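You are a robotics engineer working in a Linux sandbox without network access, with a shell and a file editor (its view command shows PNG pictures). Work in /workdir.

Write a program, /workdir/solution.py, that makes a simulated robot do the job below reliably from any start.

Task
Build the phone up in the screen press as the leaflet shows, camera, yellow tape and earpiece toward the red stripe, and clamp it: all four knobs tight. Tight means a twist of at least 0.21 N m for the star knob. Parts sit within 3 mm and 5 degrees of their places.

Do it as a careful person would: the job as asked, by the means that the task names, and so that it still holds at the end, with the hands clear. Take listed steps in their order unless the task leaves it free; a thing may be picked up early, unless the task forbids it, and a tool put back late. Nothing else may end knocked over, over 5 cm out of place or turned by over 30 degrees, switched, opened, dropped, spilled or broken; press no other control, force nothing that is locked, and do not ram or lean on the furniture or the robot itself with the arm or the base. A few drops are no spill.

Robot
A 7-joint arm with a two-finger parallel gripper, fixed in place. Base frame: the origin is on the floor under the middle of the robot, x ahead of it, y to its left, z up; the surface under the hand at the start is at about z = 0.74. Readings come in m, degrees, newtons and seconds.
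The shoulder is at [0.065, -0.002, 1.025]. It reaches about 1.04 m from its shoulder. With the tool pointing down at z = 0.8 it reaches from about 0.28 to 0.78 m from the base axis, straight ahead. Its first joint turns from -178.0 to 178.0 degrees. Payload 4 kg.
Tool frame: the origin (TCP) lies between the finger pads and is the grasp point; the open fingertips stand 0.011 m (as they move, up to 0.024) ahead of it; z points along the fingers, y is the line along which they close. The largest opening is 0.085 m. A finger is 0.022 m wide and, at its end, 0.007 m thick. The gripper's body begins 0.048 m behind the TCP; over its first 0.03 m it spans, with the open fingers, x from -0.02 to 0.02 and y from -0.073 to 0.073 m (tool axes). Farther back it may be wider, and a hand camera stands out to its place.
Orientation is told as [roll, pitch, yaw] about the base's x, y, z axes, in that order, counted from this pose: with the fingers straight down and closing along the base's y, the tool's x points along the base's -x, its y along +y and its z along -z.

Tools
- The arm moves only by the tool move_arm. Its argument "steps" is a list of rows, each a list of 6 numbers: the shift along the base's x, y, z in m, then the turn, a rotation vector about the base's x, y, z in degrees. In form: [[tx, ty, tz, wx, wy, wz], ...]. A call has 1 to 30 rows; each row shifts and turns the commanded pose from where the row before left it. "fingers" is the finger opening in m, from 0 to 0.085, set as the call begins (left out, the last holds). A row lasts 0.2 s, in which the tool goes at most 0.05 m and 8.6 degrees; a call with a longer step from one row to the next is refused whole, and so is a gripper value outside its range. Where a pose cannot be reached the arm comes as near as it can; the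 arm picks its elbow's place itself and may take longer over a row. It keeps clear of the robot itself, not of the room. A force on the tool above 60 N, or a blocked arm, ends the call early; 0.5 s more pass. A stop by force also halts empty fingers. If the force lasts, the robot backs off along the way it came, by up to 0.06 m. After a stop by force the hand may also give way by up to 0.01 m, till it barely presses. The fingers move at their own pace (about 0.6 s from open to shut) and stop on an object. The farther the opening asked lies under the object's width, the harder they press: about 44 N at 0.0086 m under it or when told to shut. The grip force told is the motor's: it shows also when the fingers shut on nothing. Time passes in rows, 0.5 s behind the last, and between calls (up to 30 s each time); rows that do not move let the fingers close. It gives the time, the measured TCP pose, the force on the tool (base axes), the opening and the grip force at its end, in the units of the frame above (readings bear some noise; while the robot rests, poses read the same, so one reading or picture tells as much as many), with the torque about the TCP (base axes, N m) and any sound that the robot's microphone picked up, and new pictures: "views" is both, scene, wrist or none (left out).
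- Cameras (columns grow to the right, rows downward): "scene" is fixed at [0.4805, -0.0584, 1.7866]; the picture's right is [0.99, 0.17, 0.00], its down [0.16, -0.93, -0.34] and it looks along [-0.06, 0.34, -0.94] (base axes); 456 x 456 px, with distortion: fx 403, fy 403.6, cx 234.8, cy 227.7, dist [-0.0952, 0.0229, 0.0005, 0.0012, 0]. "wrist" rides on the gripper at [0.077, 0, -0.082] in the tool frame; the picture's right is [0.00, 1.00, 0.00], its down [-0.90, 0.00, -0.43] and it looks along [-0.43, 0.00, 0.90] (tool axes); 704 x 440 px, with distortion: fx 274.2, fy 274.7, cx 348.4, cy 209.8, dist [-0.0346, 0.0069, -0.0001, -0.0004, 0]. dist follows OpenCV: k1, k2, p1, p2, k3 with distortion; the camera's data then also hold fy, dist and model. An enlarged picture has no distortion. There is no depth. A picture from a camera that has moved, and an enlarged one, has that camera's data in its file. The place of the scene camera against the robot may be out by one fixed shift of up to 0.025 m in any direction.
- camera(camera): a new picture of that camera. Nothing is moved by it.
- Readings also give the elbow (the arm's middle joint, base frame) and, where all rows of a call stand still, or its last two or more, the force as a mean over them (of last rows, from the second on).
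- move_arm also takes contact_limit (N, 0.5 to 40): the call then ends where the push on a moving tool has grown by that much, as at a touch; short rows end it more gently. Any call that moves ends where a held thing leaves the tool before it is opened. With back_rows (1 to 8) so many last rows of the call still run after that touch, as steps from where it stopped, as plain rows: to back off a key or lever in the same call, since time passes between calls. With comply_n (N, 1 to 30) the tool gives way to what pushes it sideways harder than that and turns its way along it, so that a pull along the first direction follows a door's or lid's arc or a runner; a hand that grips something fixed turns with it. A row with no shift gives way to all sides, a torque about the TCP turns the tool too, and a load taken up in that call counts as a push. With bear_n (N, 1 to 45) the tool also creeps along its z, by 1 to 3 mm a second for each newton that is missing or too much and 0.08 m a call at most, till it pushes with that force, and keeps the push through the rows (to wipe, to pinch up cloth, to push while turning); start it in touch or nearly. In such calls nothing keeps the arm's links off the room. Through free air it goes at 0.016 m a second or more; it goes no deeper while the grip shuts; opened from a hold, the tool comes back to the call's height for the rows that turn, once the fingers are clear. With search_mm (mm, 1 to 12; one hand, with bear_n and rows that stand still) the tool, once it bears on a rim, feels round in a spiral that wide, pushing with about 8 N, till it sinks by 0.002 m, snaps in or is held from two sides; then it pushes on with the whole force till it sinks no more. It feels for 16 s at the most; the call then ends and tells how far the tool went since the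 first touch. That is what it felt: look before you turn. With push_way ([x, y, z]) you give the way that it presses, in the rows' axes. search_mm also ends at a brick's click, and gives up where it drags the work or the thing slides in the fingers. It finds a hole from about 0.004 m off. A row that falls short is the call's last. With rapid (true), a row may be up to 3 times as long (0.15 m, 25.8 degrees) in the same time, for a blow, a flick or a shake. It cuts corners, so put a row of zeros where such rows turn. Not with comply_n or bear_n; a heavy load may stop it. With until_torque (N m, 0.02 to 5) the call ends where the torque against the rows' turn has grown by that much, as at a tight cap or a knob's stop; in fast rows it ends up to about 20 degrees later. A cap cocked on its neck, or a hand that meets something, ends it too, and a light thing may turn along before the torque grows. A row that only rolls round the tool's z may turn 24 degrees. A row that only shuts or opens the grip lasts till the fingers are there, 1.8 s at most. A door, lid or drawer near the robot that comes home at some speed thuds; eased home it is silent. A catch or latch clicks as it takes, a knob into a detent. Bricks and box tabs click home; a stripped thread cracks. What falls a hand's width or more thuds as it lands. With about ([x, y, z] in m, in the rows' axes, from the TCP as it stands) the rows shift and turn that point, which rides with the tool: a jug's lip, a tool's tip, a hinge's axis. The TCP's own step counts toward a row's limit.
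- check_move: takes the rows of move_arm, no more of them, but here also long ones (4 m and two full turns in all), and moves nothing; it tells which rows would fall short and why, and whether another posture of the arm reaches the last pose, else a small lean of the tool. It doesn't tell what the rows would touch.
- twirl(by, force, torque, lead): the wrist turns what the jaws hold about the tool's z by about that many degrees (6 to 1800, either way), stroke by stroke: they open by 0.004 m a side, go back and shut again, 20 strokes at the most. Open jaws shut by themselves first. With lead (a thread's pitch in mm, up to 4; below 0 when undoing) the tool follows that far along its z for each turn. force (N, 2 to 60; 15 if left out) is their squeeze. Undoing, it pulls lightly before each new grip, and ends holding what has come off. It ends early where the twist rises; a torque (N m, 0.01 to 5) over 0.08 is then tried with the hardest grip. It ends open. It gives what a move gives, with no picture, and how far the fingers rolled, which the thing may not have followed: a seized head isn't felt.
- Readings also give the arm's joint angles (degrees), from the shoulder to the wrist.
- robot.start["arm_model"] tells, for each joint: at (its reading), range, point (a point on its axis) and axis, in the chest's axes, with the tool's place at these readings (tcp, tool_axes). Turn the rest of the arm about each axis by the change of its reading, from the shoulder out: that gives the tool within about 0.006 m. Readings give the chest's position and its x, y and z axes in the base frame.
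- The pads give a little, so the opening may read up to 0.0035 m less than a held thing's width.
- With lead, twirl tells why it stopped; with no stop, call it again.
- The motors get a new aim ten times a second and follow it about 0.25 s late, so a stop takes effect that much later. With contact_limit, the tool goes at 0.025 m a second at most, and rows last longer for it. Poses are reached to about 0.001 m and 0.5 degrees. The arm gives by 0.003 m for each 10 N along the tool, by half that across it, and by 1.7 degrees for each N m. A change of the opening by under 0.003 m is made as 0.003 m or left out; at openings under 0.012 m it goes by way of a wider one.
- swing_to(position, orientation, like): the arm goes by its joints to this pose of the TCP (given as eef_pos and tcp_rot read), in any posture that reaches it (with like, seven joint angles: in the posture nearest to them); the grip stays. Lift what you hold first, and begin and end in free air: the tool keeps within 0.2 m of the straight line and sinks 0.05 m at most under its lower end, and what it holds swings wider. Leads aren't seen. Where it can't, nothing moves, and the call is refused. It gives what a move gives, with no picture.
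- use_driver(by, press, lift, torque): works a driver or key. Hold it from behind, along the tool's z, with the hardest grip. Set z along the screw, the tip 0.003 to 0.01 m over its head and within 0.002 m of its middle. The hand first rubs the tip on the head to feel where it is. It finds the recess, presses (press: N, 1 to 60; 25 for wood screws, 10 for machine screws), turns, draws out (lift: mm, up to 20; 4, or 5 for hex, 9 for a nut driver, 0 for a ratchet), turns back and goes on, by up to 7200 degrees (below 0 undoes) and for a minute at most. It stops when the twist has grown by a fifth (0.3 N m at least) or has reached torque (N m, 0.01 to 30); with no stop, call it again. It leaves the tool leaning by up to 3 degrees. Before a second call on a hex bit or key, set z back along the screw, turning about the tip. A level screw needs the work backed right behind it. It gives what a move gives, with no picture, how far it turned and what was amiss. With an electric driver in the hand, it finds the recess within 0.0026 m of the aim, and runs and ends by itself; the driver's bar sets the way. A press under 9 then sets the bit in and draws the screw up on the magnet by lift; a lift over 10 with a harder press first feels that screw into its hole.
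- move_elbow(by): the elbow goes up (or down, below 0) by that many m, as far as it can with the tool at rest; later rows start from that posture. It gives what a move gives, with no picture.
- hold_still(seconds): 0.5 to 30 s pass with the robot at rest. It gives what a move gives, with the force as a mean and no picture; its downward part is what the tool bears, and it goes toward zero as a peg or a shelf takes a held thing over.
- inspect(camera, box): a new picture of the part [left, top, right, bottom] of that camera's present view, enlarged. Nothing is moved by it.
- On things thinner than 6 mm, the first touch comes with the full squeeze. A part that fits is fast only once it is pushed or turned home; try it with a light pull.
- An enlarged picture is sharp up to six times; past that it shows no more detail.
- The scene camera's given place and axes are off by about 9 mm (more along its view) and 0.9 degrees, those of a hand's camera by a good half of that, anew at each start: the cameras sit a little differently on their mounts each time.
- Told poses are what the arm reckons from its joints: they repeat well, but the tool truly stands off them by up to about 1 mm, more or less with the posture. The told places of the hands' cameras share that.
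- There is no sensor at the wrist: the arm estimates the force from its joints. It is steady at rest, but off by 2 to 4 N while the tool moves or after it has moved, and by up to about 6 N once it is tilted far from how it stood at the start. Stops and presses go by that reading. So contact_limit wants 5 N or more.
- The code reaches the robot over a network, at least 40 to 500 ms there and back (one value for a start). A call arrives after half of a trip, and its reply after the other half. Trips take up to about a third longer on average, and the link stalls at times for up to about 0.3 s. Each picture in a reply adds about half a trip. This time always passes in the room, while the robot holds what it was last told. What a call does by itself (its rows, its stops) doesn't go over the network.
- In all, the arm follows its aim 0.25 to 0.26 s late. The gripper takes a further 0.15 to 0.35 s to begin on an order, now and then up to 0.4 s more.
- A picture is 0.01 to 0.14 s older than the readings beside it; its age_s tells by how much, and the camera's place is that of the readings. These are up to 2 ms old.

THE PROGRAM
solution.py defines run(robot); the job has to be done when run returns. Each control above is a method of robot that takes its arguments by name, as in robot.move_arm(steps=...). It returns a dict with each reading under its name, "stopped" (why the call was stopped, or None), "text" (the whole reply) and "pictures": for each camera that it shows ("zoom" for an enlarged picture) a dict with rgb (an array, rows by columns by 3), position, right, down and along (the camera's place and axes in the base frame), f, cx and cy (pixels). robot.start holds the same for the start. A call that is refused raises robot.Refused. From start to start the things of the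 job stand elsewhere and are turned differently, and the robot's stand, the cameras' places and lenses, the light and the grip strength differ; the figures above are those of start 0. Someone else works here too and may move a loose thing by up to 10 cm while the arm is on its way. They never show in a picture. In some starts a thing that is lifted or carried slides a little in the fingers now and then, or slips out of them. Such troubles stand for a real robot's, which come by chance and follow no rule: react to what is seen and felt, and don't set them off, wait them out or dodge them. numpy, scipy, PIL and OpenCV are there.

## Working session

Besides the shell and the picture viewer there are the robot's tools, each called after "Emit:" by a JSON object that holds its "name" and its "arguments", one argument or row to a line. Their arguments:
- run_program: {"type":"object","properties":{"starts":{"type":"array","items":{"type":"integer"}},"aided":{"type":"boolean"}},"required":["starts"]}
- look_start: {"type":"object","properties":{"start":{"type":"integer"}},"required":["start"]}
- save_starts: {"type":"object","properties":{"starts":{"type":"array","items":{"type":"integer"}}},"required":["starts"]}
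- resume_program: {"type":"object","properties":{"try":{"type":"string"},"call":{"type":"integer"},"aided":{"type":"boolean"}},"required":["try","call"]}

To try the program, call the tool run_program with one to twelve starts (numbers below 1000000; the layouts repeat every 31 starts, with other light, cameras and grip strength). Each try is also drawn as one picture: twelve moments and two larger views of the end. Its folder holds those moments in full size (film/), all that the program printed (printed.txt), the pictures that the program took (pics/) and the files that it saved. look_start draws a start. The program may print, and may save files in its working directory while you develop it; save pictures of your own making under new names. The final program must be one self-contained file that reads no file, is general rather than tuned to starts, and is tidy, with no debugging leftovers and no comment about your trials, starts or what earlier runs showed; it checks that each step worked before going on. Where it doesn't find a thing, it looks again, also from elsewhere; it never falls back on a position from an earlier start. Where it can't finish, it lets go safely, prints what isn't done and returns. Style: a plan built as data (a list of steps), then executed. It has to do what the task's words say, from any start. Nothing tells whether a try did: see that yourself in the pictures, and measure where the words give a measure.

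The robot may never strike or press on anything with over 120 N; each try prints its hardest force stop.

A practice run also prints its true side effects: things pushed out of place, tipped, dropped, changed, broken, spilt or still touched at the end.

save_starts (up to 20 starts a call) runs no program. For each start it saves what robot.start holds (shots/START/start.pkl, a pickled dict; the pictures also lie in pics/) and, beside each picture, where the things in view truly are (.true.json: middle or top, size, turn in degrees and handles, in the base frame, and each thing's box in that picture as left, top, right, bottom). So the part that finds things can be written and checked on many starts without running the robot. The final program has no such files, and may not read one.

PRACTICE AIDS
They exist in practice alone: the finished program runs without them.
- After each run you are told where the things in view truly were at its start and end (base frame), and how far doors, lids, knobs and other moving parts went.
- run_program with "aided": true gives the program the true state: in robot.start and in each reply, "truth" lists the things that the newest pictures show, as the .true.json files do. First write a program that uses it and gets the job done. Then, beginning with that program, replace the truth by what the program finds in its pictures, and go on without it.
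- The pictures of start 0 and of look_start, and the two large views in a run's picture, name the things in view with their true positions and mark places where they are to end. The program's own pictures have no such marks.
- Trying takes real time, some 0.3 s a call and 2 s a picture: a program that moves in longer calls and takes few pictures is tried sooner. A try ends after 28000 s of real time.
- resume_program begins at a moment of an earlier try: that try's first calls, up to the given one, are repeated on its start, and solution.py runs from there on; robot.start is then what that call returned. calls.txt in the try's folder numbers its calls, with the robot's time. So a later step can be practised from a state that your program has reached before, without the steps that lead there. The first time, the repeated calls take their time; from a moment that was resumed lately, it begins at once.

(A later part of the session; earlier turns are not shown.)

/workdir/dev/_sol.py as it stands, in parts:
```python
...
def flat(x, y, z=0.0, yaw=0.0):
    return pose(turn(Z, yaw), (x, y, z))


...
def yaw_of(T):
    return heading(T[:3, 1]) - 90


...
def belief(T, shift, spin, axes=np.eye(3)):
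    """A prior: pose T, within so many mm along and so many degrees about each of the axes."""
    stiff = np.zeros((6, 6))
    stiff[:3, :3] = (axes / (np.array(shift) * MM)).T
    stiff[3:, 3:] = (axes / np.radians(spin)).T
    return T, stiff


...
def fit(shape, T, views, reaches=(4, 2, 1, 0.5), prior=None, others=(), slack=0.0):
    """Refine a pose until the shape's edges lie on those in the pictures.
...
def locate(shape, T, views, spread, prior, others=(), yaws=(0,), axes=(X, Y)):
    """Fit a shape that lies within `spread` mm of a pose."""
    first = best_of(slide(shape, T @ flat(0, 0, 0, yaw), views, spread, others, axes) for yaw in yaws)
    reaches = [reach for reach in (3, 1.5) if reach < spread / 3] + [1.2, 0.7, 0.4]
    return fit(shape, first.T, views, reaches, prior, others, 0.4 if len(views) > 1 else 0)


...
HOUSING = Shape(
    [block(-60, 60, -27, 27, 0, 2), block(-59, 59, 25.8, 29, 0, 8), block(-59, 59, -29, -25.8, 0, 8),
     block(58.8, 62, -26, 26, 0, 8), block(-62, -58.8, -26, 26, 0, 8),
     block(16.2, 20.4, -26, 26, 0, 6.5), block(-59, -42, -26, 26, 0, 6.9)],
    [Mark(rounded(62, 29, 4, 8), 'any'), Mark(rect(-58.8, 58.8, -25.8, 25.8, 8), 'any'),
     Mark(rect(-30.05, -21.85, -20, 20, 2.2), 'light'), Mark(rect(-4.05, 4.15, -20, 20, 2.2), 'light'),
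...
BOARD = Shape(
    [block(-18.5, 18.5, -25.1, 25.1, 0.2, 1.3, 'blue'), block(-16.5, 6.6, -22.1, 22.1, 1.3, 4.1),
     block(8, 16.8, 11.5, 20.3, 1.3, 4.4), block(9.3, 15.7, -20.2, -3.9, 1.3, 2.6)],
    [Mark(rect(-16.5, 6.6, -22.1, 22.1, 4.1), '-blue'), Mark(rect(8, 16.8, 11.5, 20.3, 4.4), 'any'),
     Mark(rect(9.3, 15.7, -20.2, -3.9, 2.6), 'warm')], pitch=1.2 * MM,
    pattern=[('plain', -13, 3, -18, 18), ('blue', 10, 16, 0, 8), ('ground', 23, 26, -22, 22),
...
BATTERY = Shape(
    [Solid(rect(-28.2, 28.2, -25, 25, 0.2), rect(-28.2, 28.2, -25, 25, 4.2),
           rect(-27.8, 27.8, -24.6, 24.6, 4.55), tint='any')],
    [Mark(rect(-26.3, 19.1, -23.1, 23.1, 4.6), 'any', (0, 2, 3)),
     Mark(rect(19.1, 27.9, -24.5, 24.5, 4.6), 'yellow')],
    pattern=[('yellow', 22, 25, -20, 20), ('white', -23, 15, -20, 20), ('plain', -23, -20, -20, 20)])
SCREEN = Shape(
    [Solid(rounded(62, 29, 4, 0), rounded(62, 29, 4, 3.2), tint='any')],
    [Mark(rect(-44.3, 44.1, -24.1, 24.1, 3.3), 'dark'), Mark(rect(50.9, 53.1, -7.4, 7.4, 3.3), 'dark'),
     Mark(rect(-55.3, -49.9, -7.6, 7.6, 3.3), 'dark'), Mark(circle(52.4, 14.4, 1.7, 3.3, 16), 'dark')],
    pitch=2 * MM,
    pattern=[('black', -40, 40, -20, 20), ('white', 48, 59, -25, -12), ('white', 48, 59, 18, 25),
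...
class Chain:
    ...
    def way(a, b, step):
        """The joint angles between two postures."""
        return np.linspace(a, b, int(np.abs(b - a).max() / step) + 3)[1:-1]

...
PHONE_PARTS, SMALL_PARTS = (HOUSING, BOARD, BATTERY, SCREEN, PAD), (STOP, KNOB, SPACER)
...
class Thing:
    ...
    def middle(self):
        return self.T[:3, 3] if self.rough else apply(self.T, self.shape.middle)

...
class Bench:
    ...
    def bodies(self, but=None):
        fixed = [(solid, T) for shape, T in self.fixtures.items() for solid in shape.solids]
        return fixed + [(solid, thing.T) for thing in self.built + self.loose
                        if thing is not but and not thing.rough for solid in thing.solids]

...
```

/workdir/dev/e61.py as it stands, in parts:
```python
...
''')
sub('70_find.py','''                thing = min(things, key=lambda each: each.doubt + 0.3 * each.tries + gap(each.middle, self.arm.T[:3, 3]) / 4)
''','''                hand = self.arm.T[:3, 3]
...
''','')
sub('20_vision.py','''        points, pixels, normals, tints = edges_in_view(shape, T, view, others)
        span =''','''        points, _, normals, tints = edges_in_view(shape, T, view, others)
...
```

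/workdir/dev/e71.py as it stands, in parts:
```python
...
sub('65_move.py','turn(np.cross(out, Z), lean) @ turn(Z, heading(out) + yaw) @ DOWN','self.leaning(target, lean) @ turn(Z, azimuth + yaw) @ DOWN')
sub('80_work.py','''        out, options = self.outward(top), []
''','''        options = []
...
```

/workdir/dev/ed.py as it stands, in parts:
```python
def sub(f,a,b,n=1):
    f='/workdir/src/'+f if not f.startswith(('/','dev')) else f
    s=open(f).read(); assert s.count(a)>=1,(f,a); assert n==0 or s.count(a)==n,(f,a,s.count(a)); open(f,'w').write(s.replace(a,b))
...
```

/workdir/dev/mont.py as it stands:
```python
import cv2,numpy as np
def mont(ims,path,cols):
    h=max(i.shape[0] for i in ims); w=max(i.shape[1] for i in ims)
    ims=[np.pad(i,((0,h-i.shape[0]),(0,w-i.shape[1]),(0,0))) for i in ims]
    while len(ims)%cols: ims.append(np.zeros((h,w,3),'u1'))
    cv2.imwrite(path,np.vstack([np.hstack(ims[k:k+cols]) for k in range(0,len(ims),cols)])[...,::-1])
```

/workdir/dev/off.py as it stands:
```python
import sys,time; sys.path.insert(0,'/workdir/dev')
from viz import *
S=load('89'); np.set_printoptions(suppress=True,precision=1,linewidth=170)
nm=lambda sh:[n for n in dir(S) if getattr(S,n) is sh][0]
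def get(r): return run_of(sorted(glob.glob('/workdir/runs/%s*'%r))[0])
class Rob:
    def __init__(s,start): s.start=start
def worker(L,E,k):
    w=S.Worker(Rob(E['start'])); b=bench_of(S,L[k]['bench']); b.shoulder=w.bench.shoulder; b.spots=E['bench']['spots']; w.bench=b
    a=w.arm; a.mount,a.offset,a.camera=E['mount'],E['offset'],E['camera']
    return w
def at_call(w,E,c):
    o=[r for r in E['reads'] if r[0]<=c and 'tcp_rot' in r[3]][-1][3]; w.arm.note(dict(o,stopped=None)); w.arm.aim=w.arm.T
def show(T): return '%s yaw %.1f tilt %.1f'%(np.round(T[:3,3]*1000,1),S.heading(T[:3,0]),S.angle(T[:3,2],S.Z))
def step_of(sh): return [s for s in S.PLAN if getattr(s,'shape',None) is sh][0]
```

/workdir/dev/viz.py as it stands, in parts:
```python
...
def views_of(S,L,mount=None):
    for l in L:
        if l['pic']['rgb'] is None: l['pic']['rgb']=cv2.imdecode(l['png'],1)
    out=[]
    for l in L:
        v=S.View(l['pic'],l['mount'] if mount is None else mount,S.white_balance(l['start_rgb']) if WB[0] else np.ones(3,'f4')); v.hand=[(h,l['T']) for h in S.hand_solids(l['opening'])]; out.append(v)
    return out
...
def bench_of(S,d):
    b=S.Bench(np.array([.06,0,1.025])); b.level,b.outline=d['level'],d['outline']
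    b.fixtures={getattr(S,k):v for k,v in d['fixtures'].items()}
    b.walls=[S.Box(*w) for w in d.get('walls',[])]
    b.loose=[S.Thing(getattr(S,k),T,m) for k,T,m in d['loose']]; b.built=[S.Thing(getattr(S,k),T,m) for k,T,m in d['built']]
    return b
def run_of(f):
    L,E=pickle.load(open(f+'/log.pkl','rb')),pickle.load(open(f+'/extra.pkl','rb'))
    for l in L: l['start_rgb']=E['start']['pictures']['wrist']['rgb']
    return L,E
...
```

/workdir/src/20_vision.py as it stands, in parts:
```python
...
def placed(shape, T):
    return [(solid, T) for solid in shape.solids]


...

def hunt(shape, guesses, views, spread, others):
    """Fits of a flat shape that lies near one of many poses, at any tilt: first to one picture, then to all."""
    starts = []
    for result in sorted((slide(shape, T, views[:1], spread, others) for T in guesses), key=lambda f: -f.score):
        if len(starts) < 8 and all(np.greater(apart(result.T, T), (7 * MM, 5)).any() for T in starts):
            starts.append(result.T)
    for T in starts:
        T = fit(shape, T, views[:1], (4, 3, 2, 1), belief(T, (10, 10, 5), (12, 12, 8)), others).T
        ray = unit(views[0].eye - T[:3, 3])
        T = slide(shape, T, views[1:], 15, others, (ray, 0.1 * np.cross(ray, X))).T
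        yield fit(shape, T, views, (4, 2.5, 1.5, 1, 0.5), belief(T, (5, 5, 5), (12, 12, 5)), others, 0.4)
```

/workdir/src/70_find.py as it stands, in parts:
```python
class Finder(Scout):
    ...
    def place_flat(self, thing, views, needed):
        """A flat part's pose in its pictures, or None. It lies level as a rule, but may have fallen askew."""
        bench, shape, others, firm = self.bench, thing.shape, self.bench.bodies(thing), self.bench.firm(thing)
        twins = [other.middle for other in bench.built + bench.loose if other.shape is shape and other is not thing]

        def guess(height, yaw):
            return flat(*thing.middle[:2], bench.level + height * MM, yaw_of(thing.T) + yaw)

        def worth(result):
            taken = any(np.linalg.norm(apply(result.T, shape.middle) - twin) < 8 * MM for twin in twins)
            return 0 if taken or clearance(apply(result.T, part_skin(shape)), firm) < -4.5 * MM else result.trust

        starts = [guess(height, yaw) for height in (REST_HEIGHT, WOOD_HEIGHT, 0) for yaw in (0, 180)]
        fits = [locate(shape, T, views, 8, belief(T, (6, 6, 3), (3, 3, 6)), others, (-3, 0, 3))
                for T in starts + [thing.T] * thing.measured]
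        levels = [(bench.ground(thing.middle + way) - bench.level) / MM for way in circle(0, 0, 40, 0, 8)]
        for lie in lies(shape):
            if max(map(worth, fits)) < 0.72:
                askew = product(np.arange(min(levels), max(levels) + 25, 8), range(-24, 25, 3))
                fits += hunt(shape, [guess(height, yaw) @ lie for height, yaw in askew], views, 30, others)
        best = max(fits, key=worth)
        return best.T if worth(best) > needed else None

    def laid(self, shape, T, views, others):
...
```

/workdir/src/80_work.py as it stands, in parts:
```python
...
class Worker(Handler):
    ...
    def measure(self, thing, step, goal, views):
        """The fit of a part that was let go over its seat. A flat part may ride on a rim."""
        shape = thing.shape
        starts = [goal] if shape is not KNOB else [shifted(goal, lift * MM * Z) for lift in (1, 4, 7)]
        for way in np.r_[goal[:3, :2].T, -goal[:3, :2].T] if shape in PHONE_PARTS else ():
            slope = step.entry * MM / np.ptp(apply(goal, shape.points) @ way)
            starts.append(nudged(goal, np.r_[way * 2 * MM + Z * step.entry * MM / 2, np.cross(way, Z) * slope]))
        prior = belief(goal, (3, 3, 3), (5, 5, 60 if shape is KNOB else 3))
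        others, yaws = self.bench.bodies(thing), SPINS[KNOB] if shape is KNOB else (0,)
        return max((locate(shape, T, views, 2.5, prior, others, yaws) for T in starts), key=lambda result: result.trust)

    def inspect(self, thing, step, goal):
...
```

```bash
cd /workdir; cat dev/r5.py; cat dev/viz.py | head -80; cat dev/k7.py; cat dev/dg.sh; python3 dev/r5.py 072_start56:124 072_start56:125 072_start56:126 072_start56:127
```

```text
import sys; sys.path.insert(0,'dev')
from viz import *
S=load('89'); np.set_printoptions(suppress=True,precision=2,linewidth=170); ims=[]
for a in sys.argv[1:]:
    r,k=a.split(':'); k=int(k); L,E=run_of(sorted(glob.glob('runs/%s*'%r))[0]); l=L[k]; v=views_of(S,[l])[0]; b=bench_of(S,l['bench'])
    items=[(getattr(S,l['held'][0]),l['T']@l['held'][1])] if l['held'] else []
    im=overlay(S,v,items,b.bodies()); cv2.putText(im,'%s %s #%d'%(a,l['tag'],l['call']),(5,18),0,.6,(255,255,0),2); ims.append(im)
mont(ims,'dev/m.png',3)
import cv2,numpy as np,pickle,glob,os,sys
sys.path.insert(0,'/workdir/dev')
from mont import mont
def load(upto='99'):
    src=''.join(open(f).read() for f in sorted(glob.glob('/workdir/src/*.py')) if os.path.basename(f)[:2]<=upto)
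    open('/workdir/dev/_sol.py','w').write(src)
    import importlib,_sol; importlib.reload(_sol); return _sol
def overlay(S,view,items,others=(),gamma=0.7,reach=None):
    im=np.ascontiguousarray((255*(view.rgb/255.)**gamma).astype('u1'))
    for shape,T in items:
        p,px,n,t=S.edges_in_view(shape,T,view,others)
        for a,b in zip(px,n):
            cv2.circle(im,tuple(np.int32(a*16)),14,(0,255,0),-1,cv2.LINE_AA,4)
        if reach:
            m=S.match(shape,T,view,reach*1e-3,others); e=m.errors(T)*m.scale
            for a,b,k,w in zip(px,n,e,m.weights):
                if w<0.15: cv2.circle(im,tuple(np.int32(a*16)),24,(255,0,255),-1,cv2.LINE_AA,4)
                else: cv2.line(im,tuple(np.int32(a*16)),tuple(np.int32((a-b*k)*16)),(255,0,0),1,cv2.LINE_AA,4)
    return im
def rectify(S,view,T,x0,x1,y0,y1,z,res=8,grid=10):
    xs=np.arange(x0,x1,1/res); ys=np.arange(y1,y0,-1/res); A,B=np.meshgrid(xs,ys)
    im=view.sample(view.rgb,view.project(S.apply(T,np.stack([A,B,0*A+z],-1)*1e-3)))
    im=np.ascontiguousarray((255*(im/255.)**0.7).astype('u1'))
    if grid:
        for g in range(int(np.ceil(x0/grid))*grid,int(x1),grid):
            u=int(round((g-x0)*res)); im[::4,u]=(255,255,0); cv2.putText(im,str(g),(u+1,10),0,.35,(255,0,0))
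        for g in range(int(np.ceil(y0/grid))*grid,int(y1),grid):
            u=min(int(round((y1-g)*res)),len(ys)-1); im[u,::4]=(255,255,0); cv2.putText(im,str(g),(0,u-1),0,.35,(255,0,0))
    return im
def views_of(S,L,mount=None):
    for l in L:
        if l['pic']['rgb'] is None: l['pic']['rgb']=cv2.imdecode(l['png'],1)
    out=[]
    for l in L:
        v=S.View(l['pic'],l['mount'] if mount is None else mount,S.white_balance(l['start_rgb']) if WB[0] else np.ones(3,'f4')); v.hand=[(h,l['T']) for h in S.hand_solids(l['opening'])]; out.append(v)
    return out
WB=[True]
def bench_of(S,d):
    b=S.Bench(np.array([.06,0,1.025])); b.level,b.outline=d['level'],d['outline']
    b.fixtures={getattr(S,k):v for k,v in d['fixtures'].items()}
    b.walls=[S.Box(*w) for w in d.get('walls',[])]
    b.loose=[S.Thing(getattr(S,k),T,m) for k,T,m in d['loose']]; b.built=[S.Thing(getattr(S,k),T,m) for k,T,m in d['built']]
    return b
def run_of(f):
    L,E=pickle.load(open(f+'/log.pkl','rb')),pickle.load(open(f+'/extra.pkl','rb'))
    for l in L: l['start_rgb']=E['start']['pictures']['wrist']['rgb']
    return L,E
COL=np.array([(0,140,120),(200,150,90),(0,0,255),(255,255,0),(255,0,0),(128,128,128),(127,127,127),(-128,-128,-128),(120,-100,120),(60,60,-100)],float)
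def paint(S,ch): return np.ascontiguousarray(np.clip(np.dstack([ch.shares[p] for p in S.PAINTS])@COL,0,255).astype('u1')[::-1])
import pickle,glob,re,sys,numpy as np
np.set_printoptions(suppress=True,precision=2,linewidth=200)
for d in sorted(glob.glob('runs/'+sys.argv[1]+'*')):
    try: E=pickle.load(open(d+'/extra.pkl','rb'))
    except Exception: continue
    tw=[(c,k,o) for c,n,k,o in E['reads'] if n=='twirl']
    if not any(k['torque']>0.2 for c,k,o in tw): continue
    P=E['bench']['fixtures']['PRESS']; K={}
    for c,k,o in tw:
        p=(np.array(o['eef_pos'])-P[:3,3])@P[:3,:3]; key=(int(p[0]>0),int(p[1]>0))
        K.setdefault(key,[]).append((k['torque'],k['by'],abs(o.get('fingers rolled',0)),'twist' in str(o.get('stopped'))))
    s=''
    for key in ((0,0),(0,1),(1,0),(1,1)):
        L=K.get(key,[]); pre=sum(r for t,b,r,st in L if t<0.2); cl=[x for x in L if x[0]>0.2]
        if not cl: continue
        tot=0
        for t,b,r,st in cl:
            tot+=r
            if st: break
        s+=' | %4.0f+%4.0f=%4.0f ask %4.0f n%d'%(pre,tot,pre+tot,cl[0][1],len(cl))
    print(d[5:].ljust(13),s)
#!/bin/bash
for r in /workdir/runs/$1*; do echo "## $(basename $r)"; grep -v '^$' $r/printed.txt | grep -E "${2:-^[a-zA-Z]|^=|SLID|inspect .*(False|None)|coax|look_after|put_back|REFUSED}" | cut -c1-${3:-170}; done
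```

View /workdir/dev/m.png

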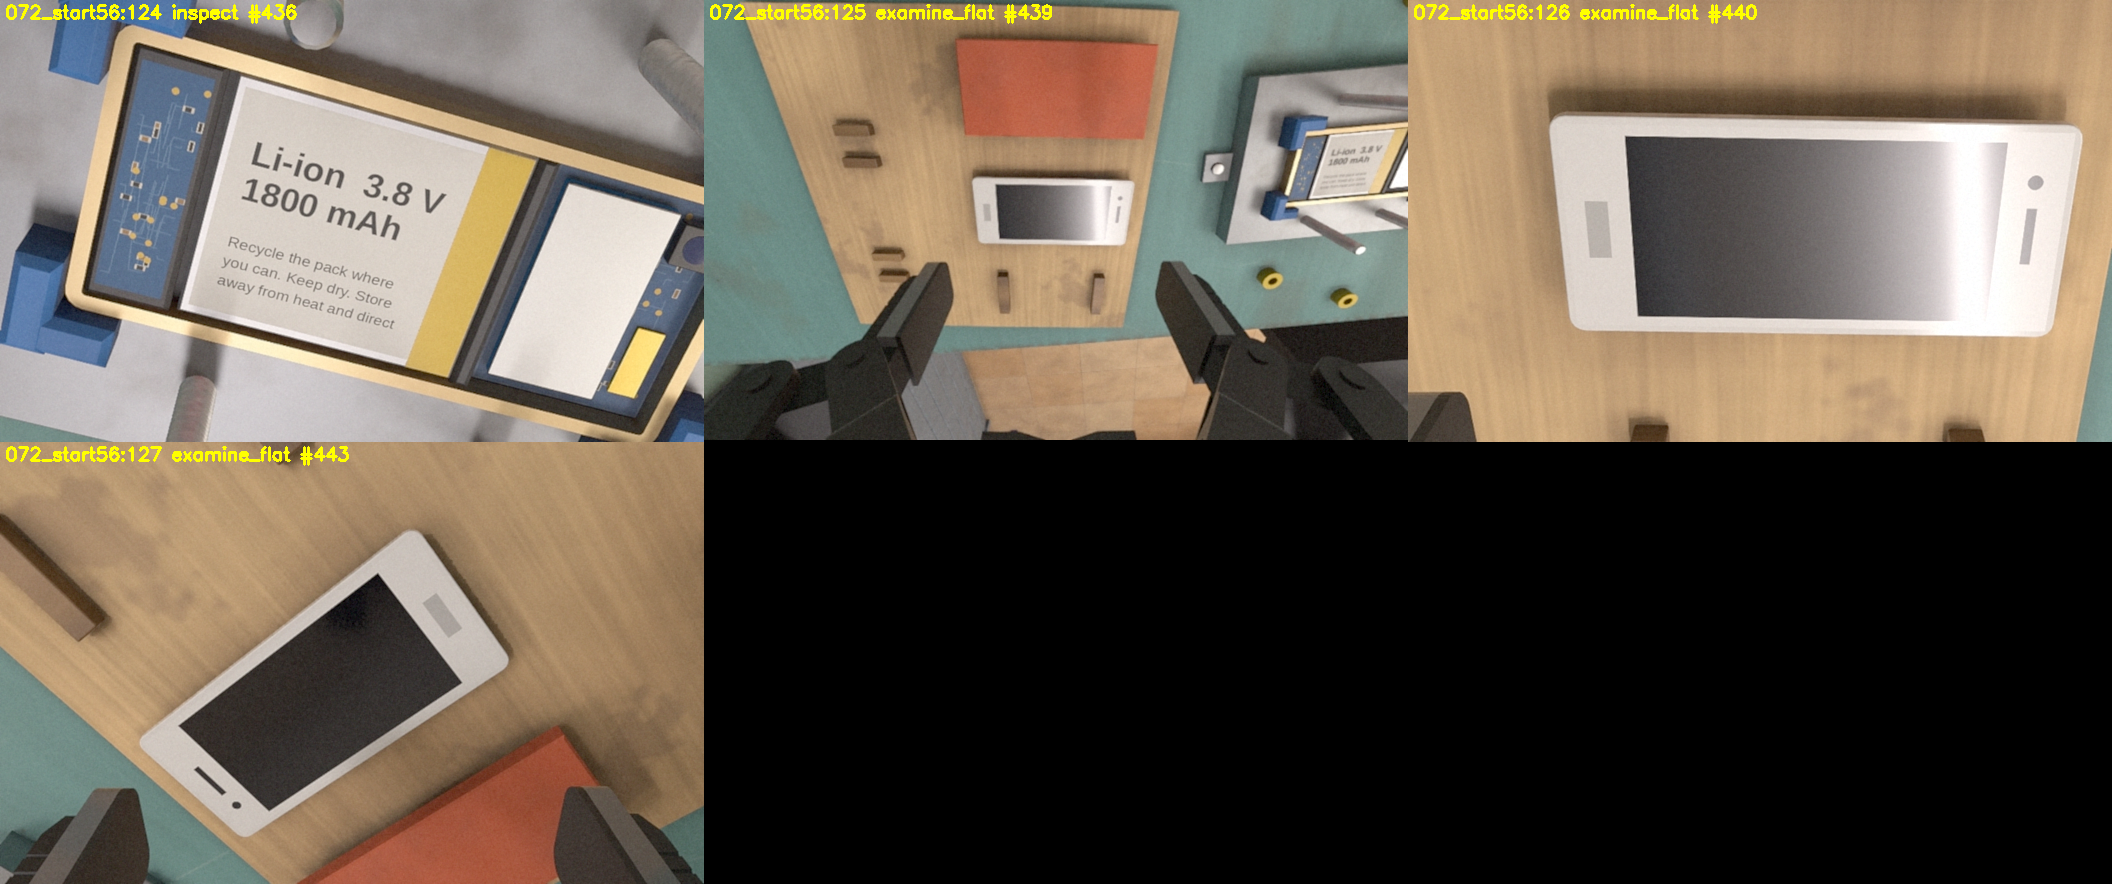

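```bash
cd /workdir; cat dev/rec.py; cat dev/t4.py; grep -n "SCREEN" runs/072_start56/printed.txt | head; tail -5 runs/072_start56/printed.txt; ls runs/*/log.pkl | wc -l; ls runs/068_start20 runs/068_start20/film
```

```text
import pickle,time as _time,os as _os
LOG=[]
TAG=['']
NAMES={id(v):k for k,v in list(globals().items()) if isinstance(v,Shape)}
np.set_printoptions(suppress=True,precision=2,linewidth=170)
def show(T): return '%s yaw %.1f tilt %.1f'%(np.round(T[:3,3]*1000,1),heading(T[:3,0]),angle(T[:3,2],Z))
def sd(A,B):
    d=difference(inv(B)@A,np.eye(4)); return '%s %s'%(np.round(d[:3]*1000,2),np.round(np.degrees(d[3:]),1))
def dump_bench(b):
    th=lambda t:(NAMES[id(t.shape)],t.T,t.measured)
    return dict(level=b.level,outline=b.outline,walls=[(w.T,w.half) for w in b.walls],fixtures={NAMES[id(k)]:v for k,v in b.fixtures.items()},loose=[th(t) for t in b.loose],built=[th(t) for t in b.built],spots=b.spots)
def save(**extra):
    pickle.dump(LOG,open('log.pkl','wb')); pickle.dump(dict(extra,reads=READS,start=W[0].arm.robot.start),open('extra.pkl','wb'))
W=[None]
_view=Arm.view
def _logged(self,picture):
    v=_view(self,picture); w=W[0]; ok,enc=cv2.imencode('.png',picture['rgb'])
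    LOG.append(dict(pic=dict(picture,rgb=None),png=enc,T=self.T,opening=self.opening,mount=self.mount,tag=TAG[0],t=self.reading['t'],call=CALLS[0],
                    bench=w and dict(dump_bench(w.bench),spots=None),held=w and w.held and (NAMES[id(w.held.shape)],w.held.T)))
    v.n=len(LOG)-1; return v
Arm.view=_logged
CALLS=[0]
READS=[]
class Spy:
    def __init__(s,r): s.r=r; s.start=r.start; s.Refused=r.Refused; s.truth=None
    def __getattr__(s,n):
        def call(**k):
            try: o=getattr(s.r,n)(**k)
            except s.Refused as e: print('   REFUSED',n,e); raise
            finally: CALLS[0]+=1
            READS.append((CALLS[0],n,k,{a:b for a,b in o.items() if a!='pictures'}))
            if o.get('truth'): s.truth=o['truth']
            if n=='twirl' or o.get('stopped') or k.get('bear_n') or 'sound' in o:
                print('   #%d'%CALLS[0],n,{a:b for a,b in k.items() if a not in ('steps','position','orientation','like')},'->',o.get('stopped'),np.array(o['eef_pos'])*1e3,'F',o['wrist_force'],'M',o['wrist_torque'],'op %.1f'%(o['opening']*1e3),o.get('sound',''),{a:b for a,b in o.items() if a in ('fingers rolled','strokes')} or '')
            return o
        return call
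def _wrap(cls,name,after=None):
    f=getattr(cls,name)
    def g(self,*a,**k):
        old=TAG[0]; TAG[0]=name; pre=(W[0].held.T.copy() if W[0].held else None)
        try: r=f(self,*a,**k)
        finally: TAG[0]=old
        if after: print(' %s #%d p%d'%(name,CALLS[0],len(LOG)-1),after(self,a,r,pre))
        return r
    setattr(cls,name,g)
LAST=[None]
_fit=fit
def fit(*a,**k):
    LAST[0]=_fit(*a,**k); return LAST[0]
def _nm(t): return NAMES[id(t.shape)]
_wrap(Worker,'sweep'); _wrap(Worker,'calibrate',lambda s,a,r,p:show(s.bench.press))
_wrap(Worker,'examine_small',lambda s,a,r,p:'%s %s %s'%(_nm(a[0]),r,show(a[0].T)))
_wrap(Worker,'examine_flat',lambda s,a,r,p:'%s %s %s %.2f'%(_nm(a[0]),r,show(a[0].T),LAST[0].score))
_wrap(Chooser,'choose',lambda s,a,m,p:'none' if not m else 'w%.0f+%.0f %.0f>%.0f %s'%(m.width*1e3,m.play*1e3,angle((s.thing.T@m.grip)[:3,2],-Z),angle((m.goal@m.grip)[:3,2],-Z),'seat' if m.final else 'down '+show(m.goal)))
_wrap(Worker,'pick',lambda s,a,r,p:'op %.1f grip %.0f'%(s.arm.opening*1e3,s.arm.reading['gripper_force']))
def _rg(s,a,r,p):
    d=np.r_[(apply(s.held.T,s.held.shape.middle)-apply(p,s.held.shape.middle))*1e3,np.degrees(difference(s.held.T,p)[3:])]
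    return '%s%.2f %s'%('SLID ' if abs(d[2])>0.8 or abs(d[4])>2 else '',r.score,d)
_wrap(Worker,'regard',_rg)
_wrap(Worker,'sight',lambda s,a,r,p:'%.2f %s'%(LAST[0].score,sd(r,a[0].T)))
_wrap(Worker,'measure',lambda s,a,r,p:'%.2f high %.1f %s'%(r.score,(apply(r.T,a[0].shape.points)[:,2]-apply(a[2],a[0].shape.points)[:,2]).max()*1e3,sd(r.T,a[2])))
_wrap(Worker,'inspect',lambda s,a,r,p:'%s'%r)
_wrap(Worker,'coax',lambda s,a,r,p:''); _wrap(Worker,'dislodge',lambda s,a,r,p:''); _wrap(Worker,'put_back',lambda s,a,r,p:''); _wrap(Worker,'look_after',lambda s,a,r,p:'')
_wrap(Arm,'settle',lambda s,a,r,p:'%.2f'%(s.misses(a[0])*1e3))
_let=Worker.let_go
def _let_go(self,*a,**k):
    print(' let_go #%d'%CALLS[0],show(inv(self.bench.press)@self.arm.T@self.held.T),'F',self.arm.reading['wrist_force']); return _let(self,*a,**k)
Worker.let_go=_let_go
_wrap(Worker,'lower',lambda s,a,r,p:'short %.1f lag %s F %s'%(r*1e3,(s.arm.T[:3,3]-s.arm.aim[:3,3])*1e3,s.arm.reading['wrist_force']))


_run=run
_W=Worker.__init__
def _init(self,robot):
    _W(self,robot); W[0]=self
Worker.__init__=_init
def run(robot):
    t0=_time.time()
    try:
        _run(Spy(robot))
    except Exception:
        import traceback; print('CRASH',traceback.format_exc())
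    finally:
        w=W[0]
        print('t',w.arm.reading['t'],'real',_time.time()-t0,'cpu',_time.process_time())
        save(bench=dump_bench(w.bench),mount=w.arm.mount,offset=w.arm.offset,camera=w.arm.camera)
        print('\n'*3000)
131: examine_flat #443 p127 SCREEN True [420.  511.7 756.9] yaw 83.2 tilt 0.0 0.84





166
runs/068_start20:
calls.txt
film
film.png
pics
printed.txt
solution.py

runs/068_start20/film:
00_0s.png
01_74s.png
02_142s.png
03_236s.png
04_373s.png
05_587s.png
06_825s.png
07_1081s.png
08_1339s.png
09_1734s.png
10_2196s.png
11_2689s.png
```

```bash
cd /workdir; cat > dev/fl1.py <<'E'
import sys; sys.path.insert(0,'dev')
from off import *
L,E=get('072_start56'); w=worker(L,E,127); V=views_of(S,L[126:128])
th=[t for t in w.bench.loose if t.shape is S.SCREEN][0]; print(show(th.T),th.measured)
b=w.bench; others=b.bodies(th)
for h in (16,8,0):
  for yaw in (0,180):
    T=S.flat(*th.middle[:2],b.level+h*S.MM,S.yaw_of(th.T)+yaw)
    r=S.locate(S.SCREEN,T,V,8,S.belief(T,(6,6,3),(3,3,6)),others,(-3,0,3))
    print(h,yaw,show(r.T),'score %.3f worst %.3f trust %.3f'%(r.score,r.worst,r.trust))
E
python3 dev/fl1.py
```

```text
[422.1 524.  756.9] yaw 83.0 tilt 0.0 False
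16 0 [421.4 522.7 756.9] yaw 83.2 tilt 0.1 score 0.591 worst 0.244 trust 0.390
16 180 [421.1 520.1 756.8] yaw -96.8 tilt 0.1 score 0.568 worst 0.118 trust 0.188
8 0 [425.  522.6 749.8] yaw 83.3 tilt 1.1 score 0.273 worst 0.140 trust 0.224
8 180 [425.  521.9 749.6] yaw -96.8 tilt 1.3 score 0.264 worst 0.085 trust 0.136
0 0 [414.1 516.  740.9] yaw 80.0 tilt 0.0 score 0.000 worst 0.000 trust 0.000
0 180 [414.1 516.  740.9] yaw -100.0 tilt 0.0 score 0.000 worst 0.000 trust 0.000
```

```bash
cd /workdir; grep -n "def lies" -A14 src/*.py; grep -n "def find_flat" -A32 src/60_bench.py; grep -n "def yaw_of" -A8 src/*.py; cat src/45_recognise.py
```

```text
src/45_recognise.py:117:def lies(shape):
src/45_recognise.py-118-    """The ways in which a flat part may lie on a level top, as poses about the spot under its middle."""
src/45_recognise.py-119-    turns = [turn(Y, roll) for roll in (0, 90, 45, -45)] if shape is BAR else [turn(Z, 0), turn(Z, 180)]
src/45_recognise.py-120-    return [pose(R, -np.r_[R[:2] @ shape.middle, (shape.points @ R[2]).min()]) for R in turns]
src/45_recognise.py-121-
src/45_recognise.py-122-
src/45_recognise.py-123-def canonical(shape, T):
src/45_recognise.py-124-    """A spacer looks the same either way up and at any spin: give it its z up and its y level."""
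src/45_recognise.py-125-    if shape is not SPACER:
src/45_recognise.py-126-        return T
src/45_recognise.py-127-    R = turn(Z, heading(T[:3, 2] * np.sign(T[2, 2]))) @ turn(Y, min(angle(T[:3, 2], Z), angle(T[:3, 2], -Z)))
src/45_recognise.py-128-    return pose(R, apply(T, shape.middle) - R @ shape.middle)
src/45_recognise.py-129-
src/45_recognise.py-130-
src/45_recognise.py-131-def likeness(shape, T, views, masks):
132:    def find_flat(self, shape, chart, free, but=None):
133-        """The likeliest place of a flat part in a chart, or None."""
134-        for thing in self.built + self.loose:
135-            if thing.shape in FLAT_PARTS and thing is not but:
136-                free = free & ~chart.inside(thing.T, *(thing.shape.points.max(0)[:2] / MM + 7))
137-        T, score = chart.find(shape.pattern, free & (self.inland(chart.points) > 0.02))
138-        T[2, 3] = self.level + REST_HEIGHT * MM
139-        return Thing(shape, T) if score > 0.6 else None
140-
141-    def missing(self, shape):
142-        """How many parts of a shape are not accounted for."""
143-        return FLAT_PARTS.get(shape, 4) - sum(thing.shape is shape for thing in self.built + self.loose)
144-
145-    def add_blobs(self, shape, chart, paint, ground, bare):
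146-        """List the blobs of paint with the size of a small part and ground around them, as far as parts are missing."""
147-        core, least, most = BLOBS[shape]
148-        mask = cv2.morphologyEx(np.uint8(paint > 0.5), cv2.MORPH_OPEN, disc(core * MM / chart.cell))
149-        thick = cv2.erode(mask, disc((core + 4) * MM / chart.cell))
150-        count, labels = cv2.connectedComponents(mask)
151-        found = []
152-        for blob in (labels == k for k in range(1, count)):
153-            middle, area = chart.points[blob].mean(0), blob.sum() * (chart.cell / MM) ** 2
154-            away = np.linalg.norm(chart.points - middle, axis=-1) / MM
155-            ring = (away > 21) & (away < 27) & bare
156-            quality = (paint[blob].mean() * ground[ring].sum() / max(ring.sum(), 1)
157-                       * min(self.inland(middle) / 0.03 + 0.7, 1)
158-                       * 0.75 ** sum(kind is shape and gap(place, middle) < 0.02 for kind, place in self.duds))
159-            listed = any(gap(thing.middle, middle) < 17 * MM for thing in self.loose
160-                         if thing.shape is shape or (thing.shape, shape) == (KNOB, SPACER))
161-            if least < area < most and away[blob].max() < 35 and quality > 0.35 and not listed:
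162-                found.append((quality * (1 if thick[blob].any() else 0.65), middle))
163-        for quality, middle in sorted(found, key=lambda blob: -blob[0])[:max(self.missing(shape), 0)]:
164-            floor = self.ground(middle)
src/10_geometry.py:66:def yaw_of(T):
src/10_geometry.py-67-    return heading(T[:3, 1]) - 90
src/10_geometry.py-68-
src/10_geometry.py-69-
src/10_geometry.py-70-def aligning(a, b):
src/10_geometry.py-71-    """The least turn that brings direction a to direction b."""
src/10_geometry.py-72-    axis = np.cross(a, b)
src/10_geometry.py-73-    if np.linalg.norm(axis) < 1e-9:
src/10_geometry.py-74-        axis = np.cross(a, X if abs(unit(a)[0]) < 0.9 else Y)
# ---------------------------------------------------------------- how a small part lies

SMALL_PAINTS = {STOP: ('blue',), KNOB: ('plain', 'yellow'), SPACER: ('yellow',)}
SPINS = {STOP: np.arange(0, 360, 12), KNOB: np.arange(0, 60, 10), SPACER: [0]}

# The ways in which a part rests on a level top: which of its directions is up, and how
# many times, as a rule, it must be set down anew before it can be built in.
RESTS = {
    STOP: [((0, 0, 1), 0), ((-0.48, -0.48, 0.735), 0.3), ((-0.58, 0, 0.815), 0.1), ((0, -0.58, 0.815), 0.1),
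           ((1, 0, 0), 1), ((0, 1, 0), 1), ((-1, -1, 0), 1), ((0, 0, -1), 2)],
    KNOB: [((0, 0, 1), 0), ((0, 0, -1), 2), ((0.77, 0, 0.64), 1), ((0.68, 0.39, 0.62), 1),
           ((1, 0, 0), 1), ((0.87, 0.5, 0), 1)],
    SPACER: [((0, 0, 1), 0), ((0, 0, -1), 0), ((1, 0, 0), 1)],
    BAR: [((0, 0, 1), 0), ((0, 0, -1), 0), ((1, 0, 0), 1)]}
CENTRES = {STOP: (2.1, 2.1, 5.8), KNOB: (0, 0, 12), SPACER: (0, 0, 5), BAR: (0, 0, 5)}


def directions(count):
    """Evenly spread directions."""
    k = np.arange(count) + 0.5
    z, a = 1 - 2 * k / count, k * np.pi * (3 - np.sqrt(5))
    return np.vstack([Z, -Z, np.c_[np.sqrt(1 - z * z) * np.cos(a), np.sqrt(1 - z * z) * np.sin(a), z]])


@lru_cache(maxsize=None)
def attitudes(shape):
    """Evenly spread attitudes of a shape."""
    spins = np.array([turn(Z, spin) for spin in SPINS[shape]])
    return np.vstack([aligning(Z, axis) @ spins for axis in directions(300)])


@lru_cache(maxsize=None)
def set_downs(shape):
    """Directions to have up as a part is let go.

    Each comes with the set-downs still needed, how far it tumbles, and how far off a worse outcome is.
    """
    first = ups = np.array([turn(Y, roll) @ Z for roll in range(0, 360, 2)]) if shape is BAR else directions(1000)
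    corners = shape.points - np.array(CENTRES[shape]) * MM
    for _ in range(300):
        feet = corners[(ups @ corners.T).argmin(1)]
        ups = unit(ups + 0.01 * unit(feet - (feet * ups).sum(1)[:, None] * ups))
    counts = np.array([rest_of(shape, pose(aligning(up, Z)))[1] for up in ups])
    result = []
    for k in np.r_[0, 1:len(first):2]:
        away = np.degrees(np.arccos(np.clip(first @ first[k], -1, 1)))
        count = counts[away < 14].max()
        result.append((first[k], count, angle(first[k], ups[k]), away[counts > count + 0.45].min(initial=90)))
    return result


def patch(shape, view, near, others):
    """The mask of the part's paint about a place in a picture, or None."""
    shares = paints(view, 1.5)
    mask = sum(shares[..., PAINTS.index(paint)] for paint in SMALL_PAINTS[shape]) > 0.5
    scale = view.scale(near)
    if shape is KNOB:
        mask &= shares[..., PAINTS.index('table')] < 0.9
        grey = view.cover([(solid, T) for solid, T in others
                           if solid.tint != 'red' and solid not in TRAY.solids + RACK.solids])
        mask &= ~grey | (shares[..., PAINTS.index('dim')] + shares[..., PAINTS.index('yellow')] > 0.5)
        mask &= ~view.cover([(solid, T) for solid, T in others if solid.tint in ('dark', 'yellow')])
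    mask &= ~view.cover(view.hand)
    mask = cv2.morphologyEx(np.uint8(mask), cv2.MORPH_CLOSE, disc(2.5 * MM * scale))
    mask = cv2.morphologyEx(mask, cv2.MORPH_OPEN, disc((6 if shape is KNOB else 2.5) * MM * scale))
    _, labels, stats, middles = cv2.connectedComponentsWithStats(mask)
    areas = stats[:, 4] / (scale * MM) ** 2
    off = np.linalg.norm(middles - view.project(near), axis=1) / scale
    fitting = [k for k in range(1, len(areas)) if areas[k] > 70 and off[k] < 0.022]
    return labels == min(fitting, key=lambda k: off[k]) if fitting else None


def outline_fit(shape, views, masks, near, turns):
    """For each attitude, the pose whose outlines come closest to the masks; the closest first."""
    normals, limits = [], []
    for view, mask in zip(views, masks):
        rays = view.rays(cv2.convexHull(cv2.findNonZero(np.uint8(mask))))
        sight = unit(rays.mean(0))
        side = aligning(Z, sight) @ circle(0, 0, 1 / MM, 0, 20).T
        slopes = ((rays / (rays @ sight)[:, None]) @ side).max(0)
        normals.append(unit(side.T - slopes[:, None] * sight))
        limits.append(normals[-1] @ (view.eye - near))
    normals, limits = np.vstack(normals), np.concatenate(limits)
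    corners = np.float32(shape.points[ConvexHull(shape.points).vertices] - shape.middle)
    gaps = limits - np.vstack([(np.float32(normals @ some) @ corners.T).max(2)
                               for some in np.array_split(turns, 1 + len(turns) // 300)])
    places = gaps @ normals @ np.linalg.inv(normals.T @ normals + 0.02 * np.eye(3))
    misfit = np.abs(gaps - places @ normals.T).mean(1)
    return [pose(turns[k], near + places[k] - turns[k] @ shape.middle) for k in np.argsort(misfit)[:400]]


def unlike(shape, poses, count, degrees):
    """The first few poses that differ from each other."""
    chosen = []
    for T in poses:
        gaps = (angle(T[:3, 2], other[:3, 2]) if shape is SPACER else apart(T, other)[1] for other in chosen)
        if len(chosen) < count and min(gaps, default=180) > degrees:
            chosen.append(T)
    return chosen


def lowest(shape, T):
    points = apply(T, shape.points)
    return points[points[:, 2].argmin()]


def rest_of(shape, T):
    """The pose nearest to T in which the part would rest, and its count of set-downs."""
    ups = [(unit(up), count) for up, count in RESTS[shape]]
    if shape is not STOP:
        ups[2:] = [(unit(np.r_[T[2, :2], 0]), 1)]
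    up, count = max(ups, key=lambda rest: rest[0] @ T[2, :3])
    R, middle = aligning(T[:3, :3] @ up, Z) @ T[:3, :3], apply(T, shape.middle)
    return pose(R, middle - R @ shape.middle), count


def lies(shape):
    """The ways in which a flat part may lie on a level top, as poses about the spot under its middle."""
    turns = [turn(Y, roll) for roll in (0, 90, 45, -45)] if shape is BAR else [turn(Z, 0), turn(Z, 180)]
    return [pose(R, -np.r_[R[:2] @ shape.middle, (shape.points @ R[2]).min()]) for R in turns]


def canonical(shape, T):
    """A spacer looks the same either way up and at any spin: give it its z up and its y level."""
    if shape is not SPACER:
        return T
    R = turn(Z, heading(T[:3, 2] * np.sign(T[2, 2]))) @ turn(Y, min(angle(T[:3, 2], Z), angle(T[:3, 2], -Z)))
    return pose(R, apply(T, shape.middle) - R @ shape.middle)


def likeness(shape, T, views, masks):
    """How well a pose explains the masks and the paints in them, from 0 to 1."""
    shares = []
    for view, mask in zip(views, masks):
        cover = view.cover(placed(shape, T))
        shares.append((cover & mask).sum() / (cover | mask).sum())
        if shape is KNOB:
            star, hub = view.cover(placed(shape, T)[:-1]), view.cover(placed(shape, T)[-1:])
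            hub &= True if T[:3, 2] @ (view.eye - apply(T, [0, 0, 8.2 * MM])) < 0 else ~star
            brass = mask & (paints(view, 1.5)[..., PAINTS.index('yellow')] > 0.5)
            shares[-1] -= 0.5 * (brass ^ hub).sum() / cover.sum()
    return np.mean(shares)


def recognise(shape, views, near, ground, others):
    """The best fit of a small part to enlarged pictures, and its lead over the other ways to lie."""
    seen = [(view, patch(shape, view, near, others)) for view in views]
    seen = [(view, mask) for view, mask in seen if mask is not None]
    if len(seen) < 2:
        return Fit(np.eye(4), 0.0), 0.0
    views, masks = zip(*seen)

    def worth(result):
        foot = lowest(shape, result.T)
        afloat = max(abs(foot[2] - ground(foot)) / MM - 2, 0)
        afloat += 1.5 * (ground(foot) > ground(apply(result.T, shape.middle)))
        return (result.score + likeness(shape, result.T, views, masks)) / 2 - min(0.04 * afloat, 0.2)

    resting, thorough = [], len(views) > 2
    for up, _ in RESTS[shape]:
        turns = np.array([turn(Z, yaw) @ aligning(unit(up), Z) for yaw in range(0, 360, 3)])
        if shape is not STOP and abs(up[2]) == 1:
            turns = turns[:20 if shape is KNOB else 1]
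        guesses = unlike(shape, outline_fit(shape, views, masks, near, turns), 10 if shape is KNOB else 2, 7)
        guesses += [pose(R, near - R @ shape.middle) for R in turns[::4] if thorough]
        for T, level in product(guesses, {ground(near + 8 * MM * way) for way in (X, -X, Y, -Y)}):
            T = shifted(T, Z * (level - lowest(shape, T)[2]))
            resting.append(slide(shape, T, views, 18 if thorough else 7, others))
    resting = sorted(resting, key=lambda result: -result.score)[:30]
    resting.sort(key=lambda result: -result.score - 0.5 * likeness(shape, result.T, views, masks))
    starts = [result.T for result in resting[:8 if thorough else 4]]
    starts += [fit(shape, T, views, (4, 2), belief(T, (6, 6, 6), (40, 40, 40)), others, 0.1).T
               for T in unlike(shape, outline_fit(shape, views, masks, near, attitudes(shape)), 4, 28)]
    fine = [fit(shape, T, views, (1.5, 1, 0.7, 0.4), belief(T, (4, 4, 4), (15, 15, 15)), others, 0.4) for T in starts]
    best, *rest = sorted((Fit(result.T, worth(result)) for result in fine), key=lambda f: -f.score)
    widest = 150 if shape is SPACER else 181
    rivals = [other.score for other in rest if 30 < angle(other.T[:3, 2], best.T[:3, 2]) < widest]
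    return best, best.score - max(rivals, default=0)
```

```bash
cd /workdir; cat > dev/fl2.py <<'E'
import sys,re; sys.path.insert(0,'dev')
from off import *
H=S.flat(0,0,0,180)
def lead(shape,T,V,others):
    a,b=[S.fit(shape,P,V,(1.2,0.7,0.4),S.belief(P,(2,2,2),(2,2,2)),others,0.4) for P in (T,T@H)]
    return a.score,b.score
runs=sorted(glob.glob('runs/0[4-7]*/log.pkl'))[int(sys.argv[1])::2]
for f in runs:
    d=os.path.dirname(f)
    try: L,E=run_of(d)
    except Exception as e: continue
    txt=open(d+'/printed.txt').read()
    out=[]
    for m in re.finditer(r'examine_flat #(\d+) p(\d+) (SCREEN|HOUSING|BOARD|BATTERY) True \[([^\]]*)\] yaw (\S+) tilt (\S+)',txt):
        k=int(m[2]); shape=getattr(S,m[3])
        if float(m[6])>0.5 or k>=len(L): continue
        try:
            T=S.flat(*(np.array(m[4].split(),float)*1e-3),float(m[5])); V=views_of(S,L[k-1:k+1])
            a,b=lead(shape,T,V,[])
        except Exception as e: print(d,repr(e)); continue
        print(d[5:],'ex',m[3],k,'%.3f %.3f %.3f'%(a,b,a-b),flush=True)
E
(python3 dev/fl2.py 0 > dev/fl2_0.txt 2>&1 &); python3 dev/fl2.py 1 > dev/fl2_1.txt 2>&1; sleep 8; cat dev/fl2_?.txt > dev/fl2.txt; wc -l dev/fl2.txt; for s in SCREEN HOUSING BOARD BATTERY; do grep -c " $s " dev/fl2.txt; grep " $s " dev/fl2.txt | sort -k7 -n | awk 'NR<=6{print} {a[NR]=$7} END{print "median",a[int(NR/2)]}'; done; grep -v ' ex ' dev/fl2.txt | head -3
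```

```text
344 dev/fl2.txt
86
072_start56 ex SCREEN 127 0.843 0.943 -0.100
059_start1033 ex SCREEN 135 0.854 0.782 0.072
051_start32 ex SCREEN 132 0.818 0.742 0.076
066_start1062 ex SCREEN 119 0.941 0.859 0.081
054_start1023 ex SCREEN 120 0.877 0.792 0.085
066_start1067 ex SCREEN 127 0.943 0.858 0.085
median 0.126
87
040_start11 ex HOUSING 86 0.729 0.611 0.117
066_start1061 ex HOUSING 79 0.721 0.591 0.129
067_start1089 ex HOUSING 153 0.917 0.784 0.132
042_start40 ex HOUSING 97 0.915 0.773 0.141
066_start1063 ex HOUSING 79 0.807 0.665 0.142
066_start1066 ex HOUSING 93 0.919 0.770 0.149
median 0.172
86
041_start14 ex BOARD 92 0.795 0.551 0.245
059_start1035 ex BOARD 103 0.792 0.548 0.245
065_start1054 ex BOARD 87 0.817 0.565 0.252
072_start166 ex BOARD 118 0.806 0.551 0.255
040_start12 ex BOARD 122 0.832 0.574 0.258
052_start155 ex BOARD 88 0.829 0.568 0.262
median 0.382
85
046_start32 ex BATTERY 184 0.678 0.467 0.211
051_start32 ex BATTERY 117 0.705 0.467 0.238
054_start1006 ex BATTERY 108 0.840 0.598 0.241
041_start14 ex BATTERY 109 0.806 0.562 0.244
066_start1061 ex BATTERY 111 0.771 0.517 0.254
072_start87 ex BATTERY 121 0.819 0.559 0.260
median 0.332
```

```bash
cd /workdir/dev; cat ed.py; cat > e_fl.py <<'E'
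from ed import *
sub('20_vision.py','''def hunt(shape, guesses''','''def facing(shape, T, views, others):
    """1 if a flat shape clearly fits the pictures better at a pose than turned end for end, -1 if worse, else 0."""
    here, turned = (fit(shape, start, views, (1.2, 0.7, 0.4), belief(start, (2, 2, 2), (2, 2, 2)), others, 0.4).score
                    for start in (T, T @ flat(0, 0, 0, 180)))
    return np.sign(here - turned) * (abs(here - turned) > 0.04)


def hunt(shape, guesses''')
sub('70_find.py','''        return best.T if worth(best) > needed else None
''','''        way = facing(shape, best.T, views, others) if shape in PHONE_PARTS else 1
        return best.T @ flat(0, 0, 0, 90 - 90 * way) if way and worth(best) > needed else None
''')
sub('80_work.py','''        return max((locate(shape, T, views, 2.5, prior, others, yaws) for T in starts), key=lambda result: result.trust)
''','''        best = max((locate(shape, T, views, 2.5, prior, others, yaws) for T in starts), key=lambda result: result.trust)
        if shape in PHONE_PARTS and facing(shape, best.T, views, others) < 0:
            best.T = best.T @ flat(0, 0, 0, 180)
        return best
''')
sub('80_work.py','''A flat part may ride on a rim."""''','''A flat part may ride on a rim or face the wrong way."""''')
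E
python3 e_fl.py; cd ..; awk 'length>120' src/*.py
cat > dev/fl3.py <<'E'
import sys,re; sys.path.insert(0,'dev')
from off import *
H=S.flat(0,0,0,180)
def lead(shape,T,V,others):
    a,b=[S.fit(shape,P,V,(1.2,0.7,0.4),S.belief(P,(2,2,2),(2,2,2)),others,0.4) for P in (T,T@H)]
    return a.score,b.score
runs=sorted(glob.glob('runs/0[5-7]*/log.pkl'))[int(sys.argv[1])::2]
for f in runs:
    d=os.path.dirname(f)
    try: L,E=run_of(d)
    except Exception as e: continue
    txt=open(d+'/printed.txt').read()
    for m in re.finditer(r'inspect #(\d+) p(\d+) True',txt):
        k=int(m[2])
        if k>=len(L) or not L[k]['bench']['built']: continue
        name,T,_=L[k]['bench']['built'][-1]
        if name not in ('SCREEN','HOUSING','BOARD','BATTERY'): continue
        shape=getattr(S,name); ks=[j for j in range(k-3,k+1) if L[j]['tag']=='inspect'][-2:]
        try:
            b=bench_of(S,L[k]['bench']); th=b.built[-1]; others=[(s,t.T) for t in b.built[:-1] for s in t.shape.solids]+S.placed(S.PRESS,b.fixtures[S.PRESS])
            V=views_of(S,[L[j] for j in ks]); T=S.locate(shape,T,V,2.5,S.belief(T,(3,3,3),(5,5,3)),others).T
            a,b=lead(shape,T,V,others)
        except Exception as e: print(d,repr(e)); continue
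        print(d[5:],'in',name,k,'%.3f %.3f %.3f'%(a,b,a-b),flush=True)
E
(python3 dev/fl3.py 0 > dev/fl2_0.txt 2>&1 &); python3 dev/fl3.py 1 > dev/fl2_1.txt 2>&1; sleep 8; cat dev/fl2_?.txt > dev/fl2.txt; wc -l dev/fl2.txt; for s in SCREEN HOUSING BOARD BATTERY; do grep -c " $s " dev/fl2.txt; grep " $s " dev/fl2.txt | sort -k7 -n | awk 'NR<=6{print} {a[NR]=$7} END{print "median",a[int(NR/2)]}'; done; grep -v ' in ' dev/fl2.txt | head -3
```

```text
def sub(f,a,b,n=1):
    f='/workdir/src/'+f if not f.startswith(('/','dev')) else f
    s=open(f).read(); assert s.count(a)>=1,(f,a); assert n==0 or s.count(a)==n,(f,a,s.count(a)); open(f,'w').write(s.replace(a,b))
def between(f,a,b,new):
    f='/workdir/src/'+f if not f.startswith(('/','dev')) else f
    s=open(f).read(); assert s.count(a)==1,(f,a,s.count(a)); i=s.index(a); j=s.index(b,i+1) if b else len(s); open(f,'w').write(s[:i]+new+s[j:])
248 dev/fl2.txt
62
072_start56 in SCREEN 139 0.755 0.877 -0.122
051_start32 in SCREEN 144 0.630 0.587 0.043
053_start995 in SCREEN 129 0.915 0.832 0.084
065_start1060 in SCREEN 137 0.842 0.747 0.095
072_start118 in SCREEN 155 0.908 0.807 0.100
059_start1033 in SCREEN 147 0.864 0.763 0.101
median 0.140
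62
067_start1068 in HOUSING 90 0.719 0.583 0.136
072_start25 in HOUSING 94 0.914 0.764 0.150
059_start1033 in HOUSING 98 0.973 0.817 0.156
067_start1070 in HOUSING 102 0.919 0.763 0.156
051_start163 in HOUSING 85 0.961 0.803 0.158
065_start1054 in HOUSING 84 0.954 0.794 0.160
median 0.182
62
066_start1061 in BOARD 108 0.700 0.406 0.294
072_start87 in BOARD 118 0.845 0.389 0.456
072_start56 in BOARD 107 0.897 0.436 0.461
067_start1070 in BOARD 117 0.900 0.431 0.469
053_start995 in BOARD 99 0.877 0.406 0.471
051_start134 in BOARD 117 0.859 0.385 0.473
median 0.548
62
051_start134 in BATTERY 132 0.748 0.479 0.269
067_start1068 in BATTERY 122 0.724 0.446 0.278
059_start1035 in BATTERY 134 0.851 0.556 0.295
064_start1011 in BATTERY 125 0.817 0.519 0.298
051_start32 in BATTERY 129 0.686 0.385 0.301
066_start1062 in BATTERY 116 0.838 0.535 0.303
median 0.407
```

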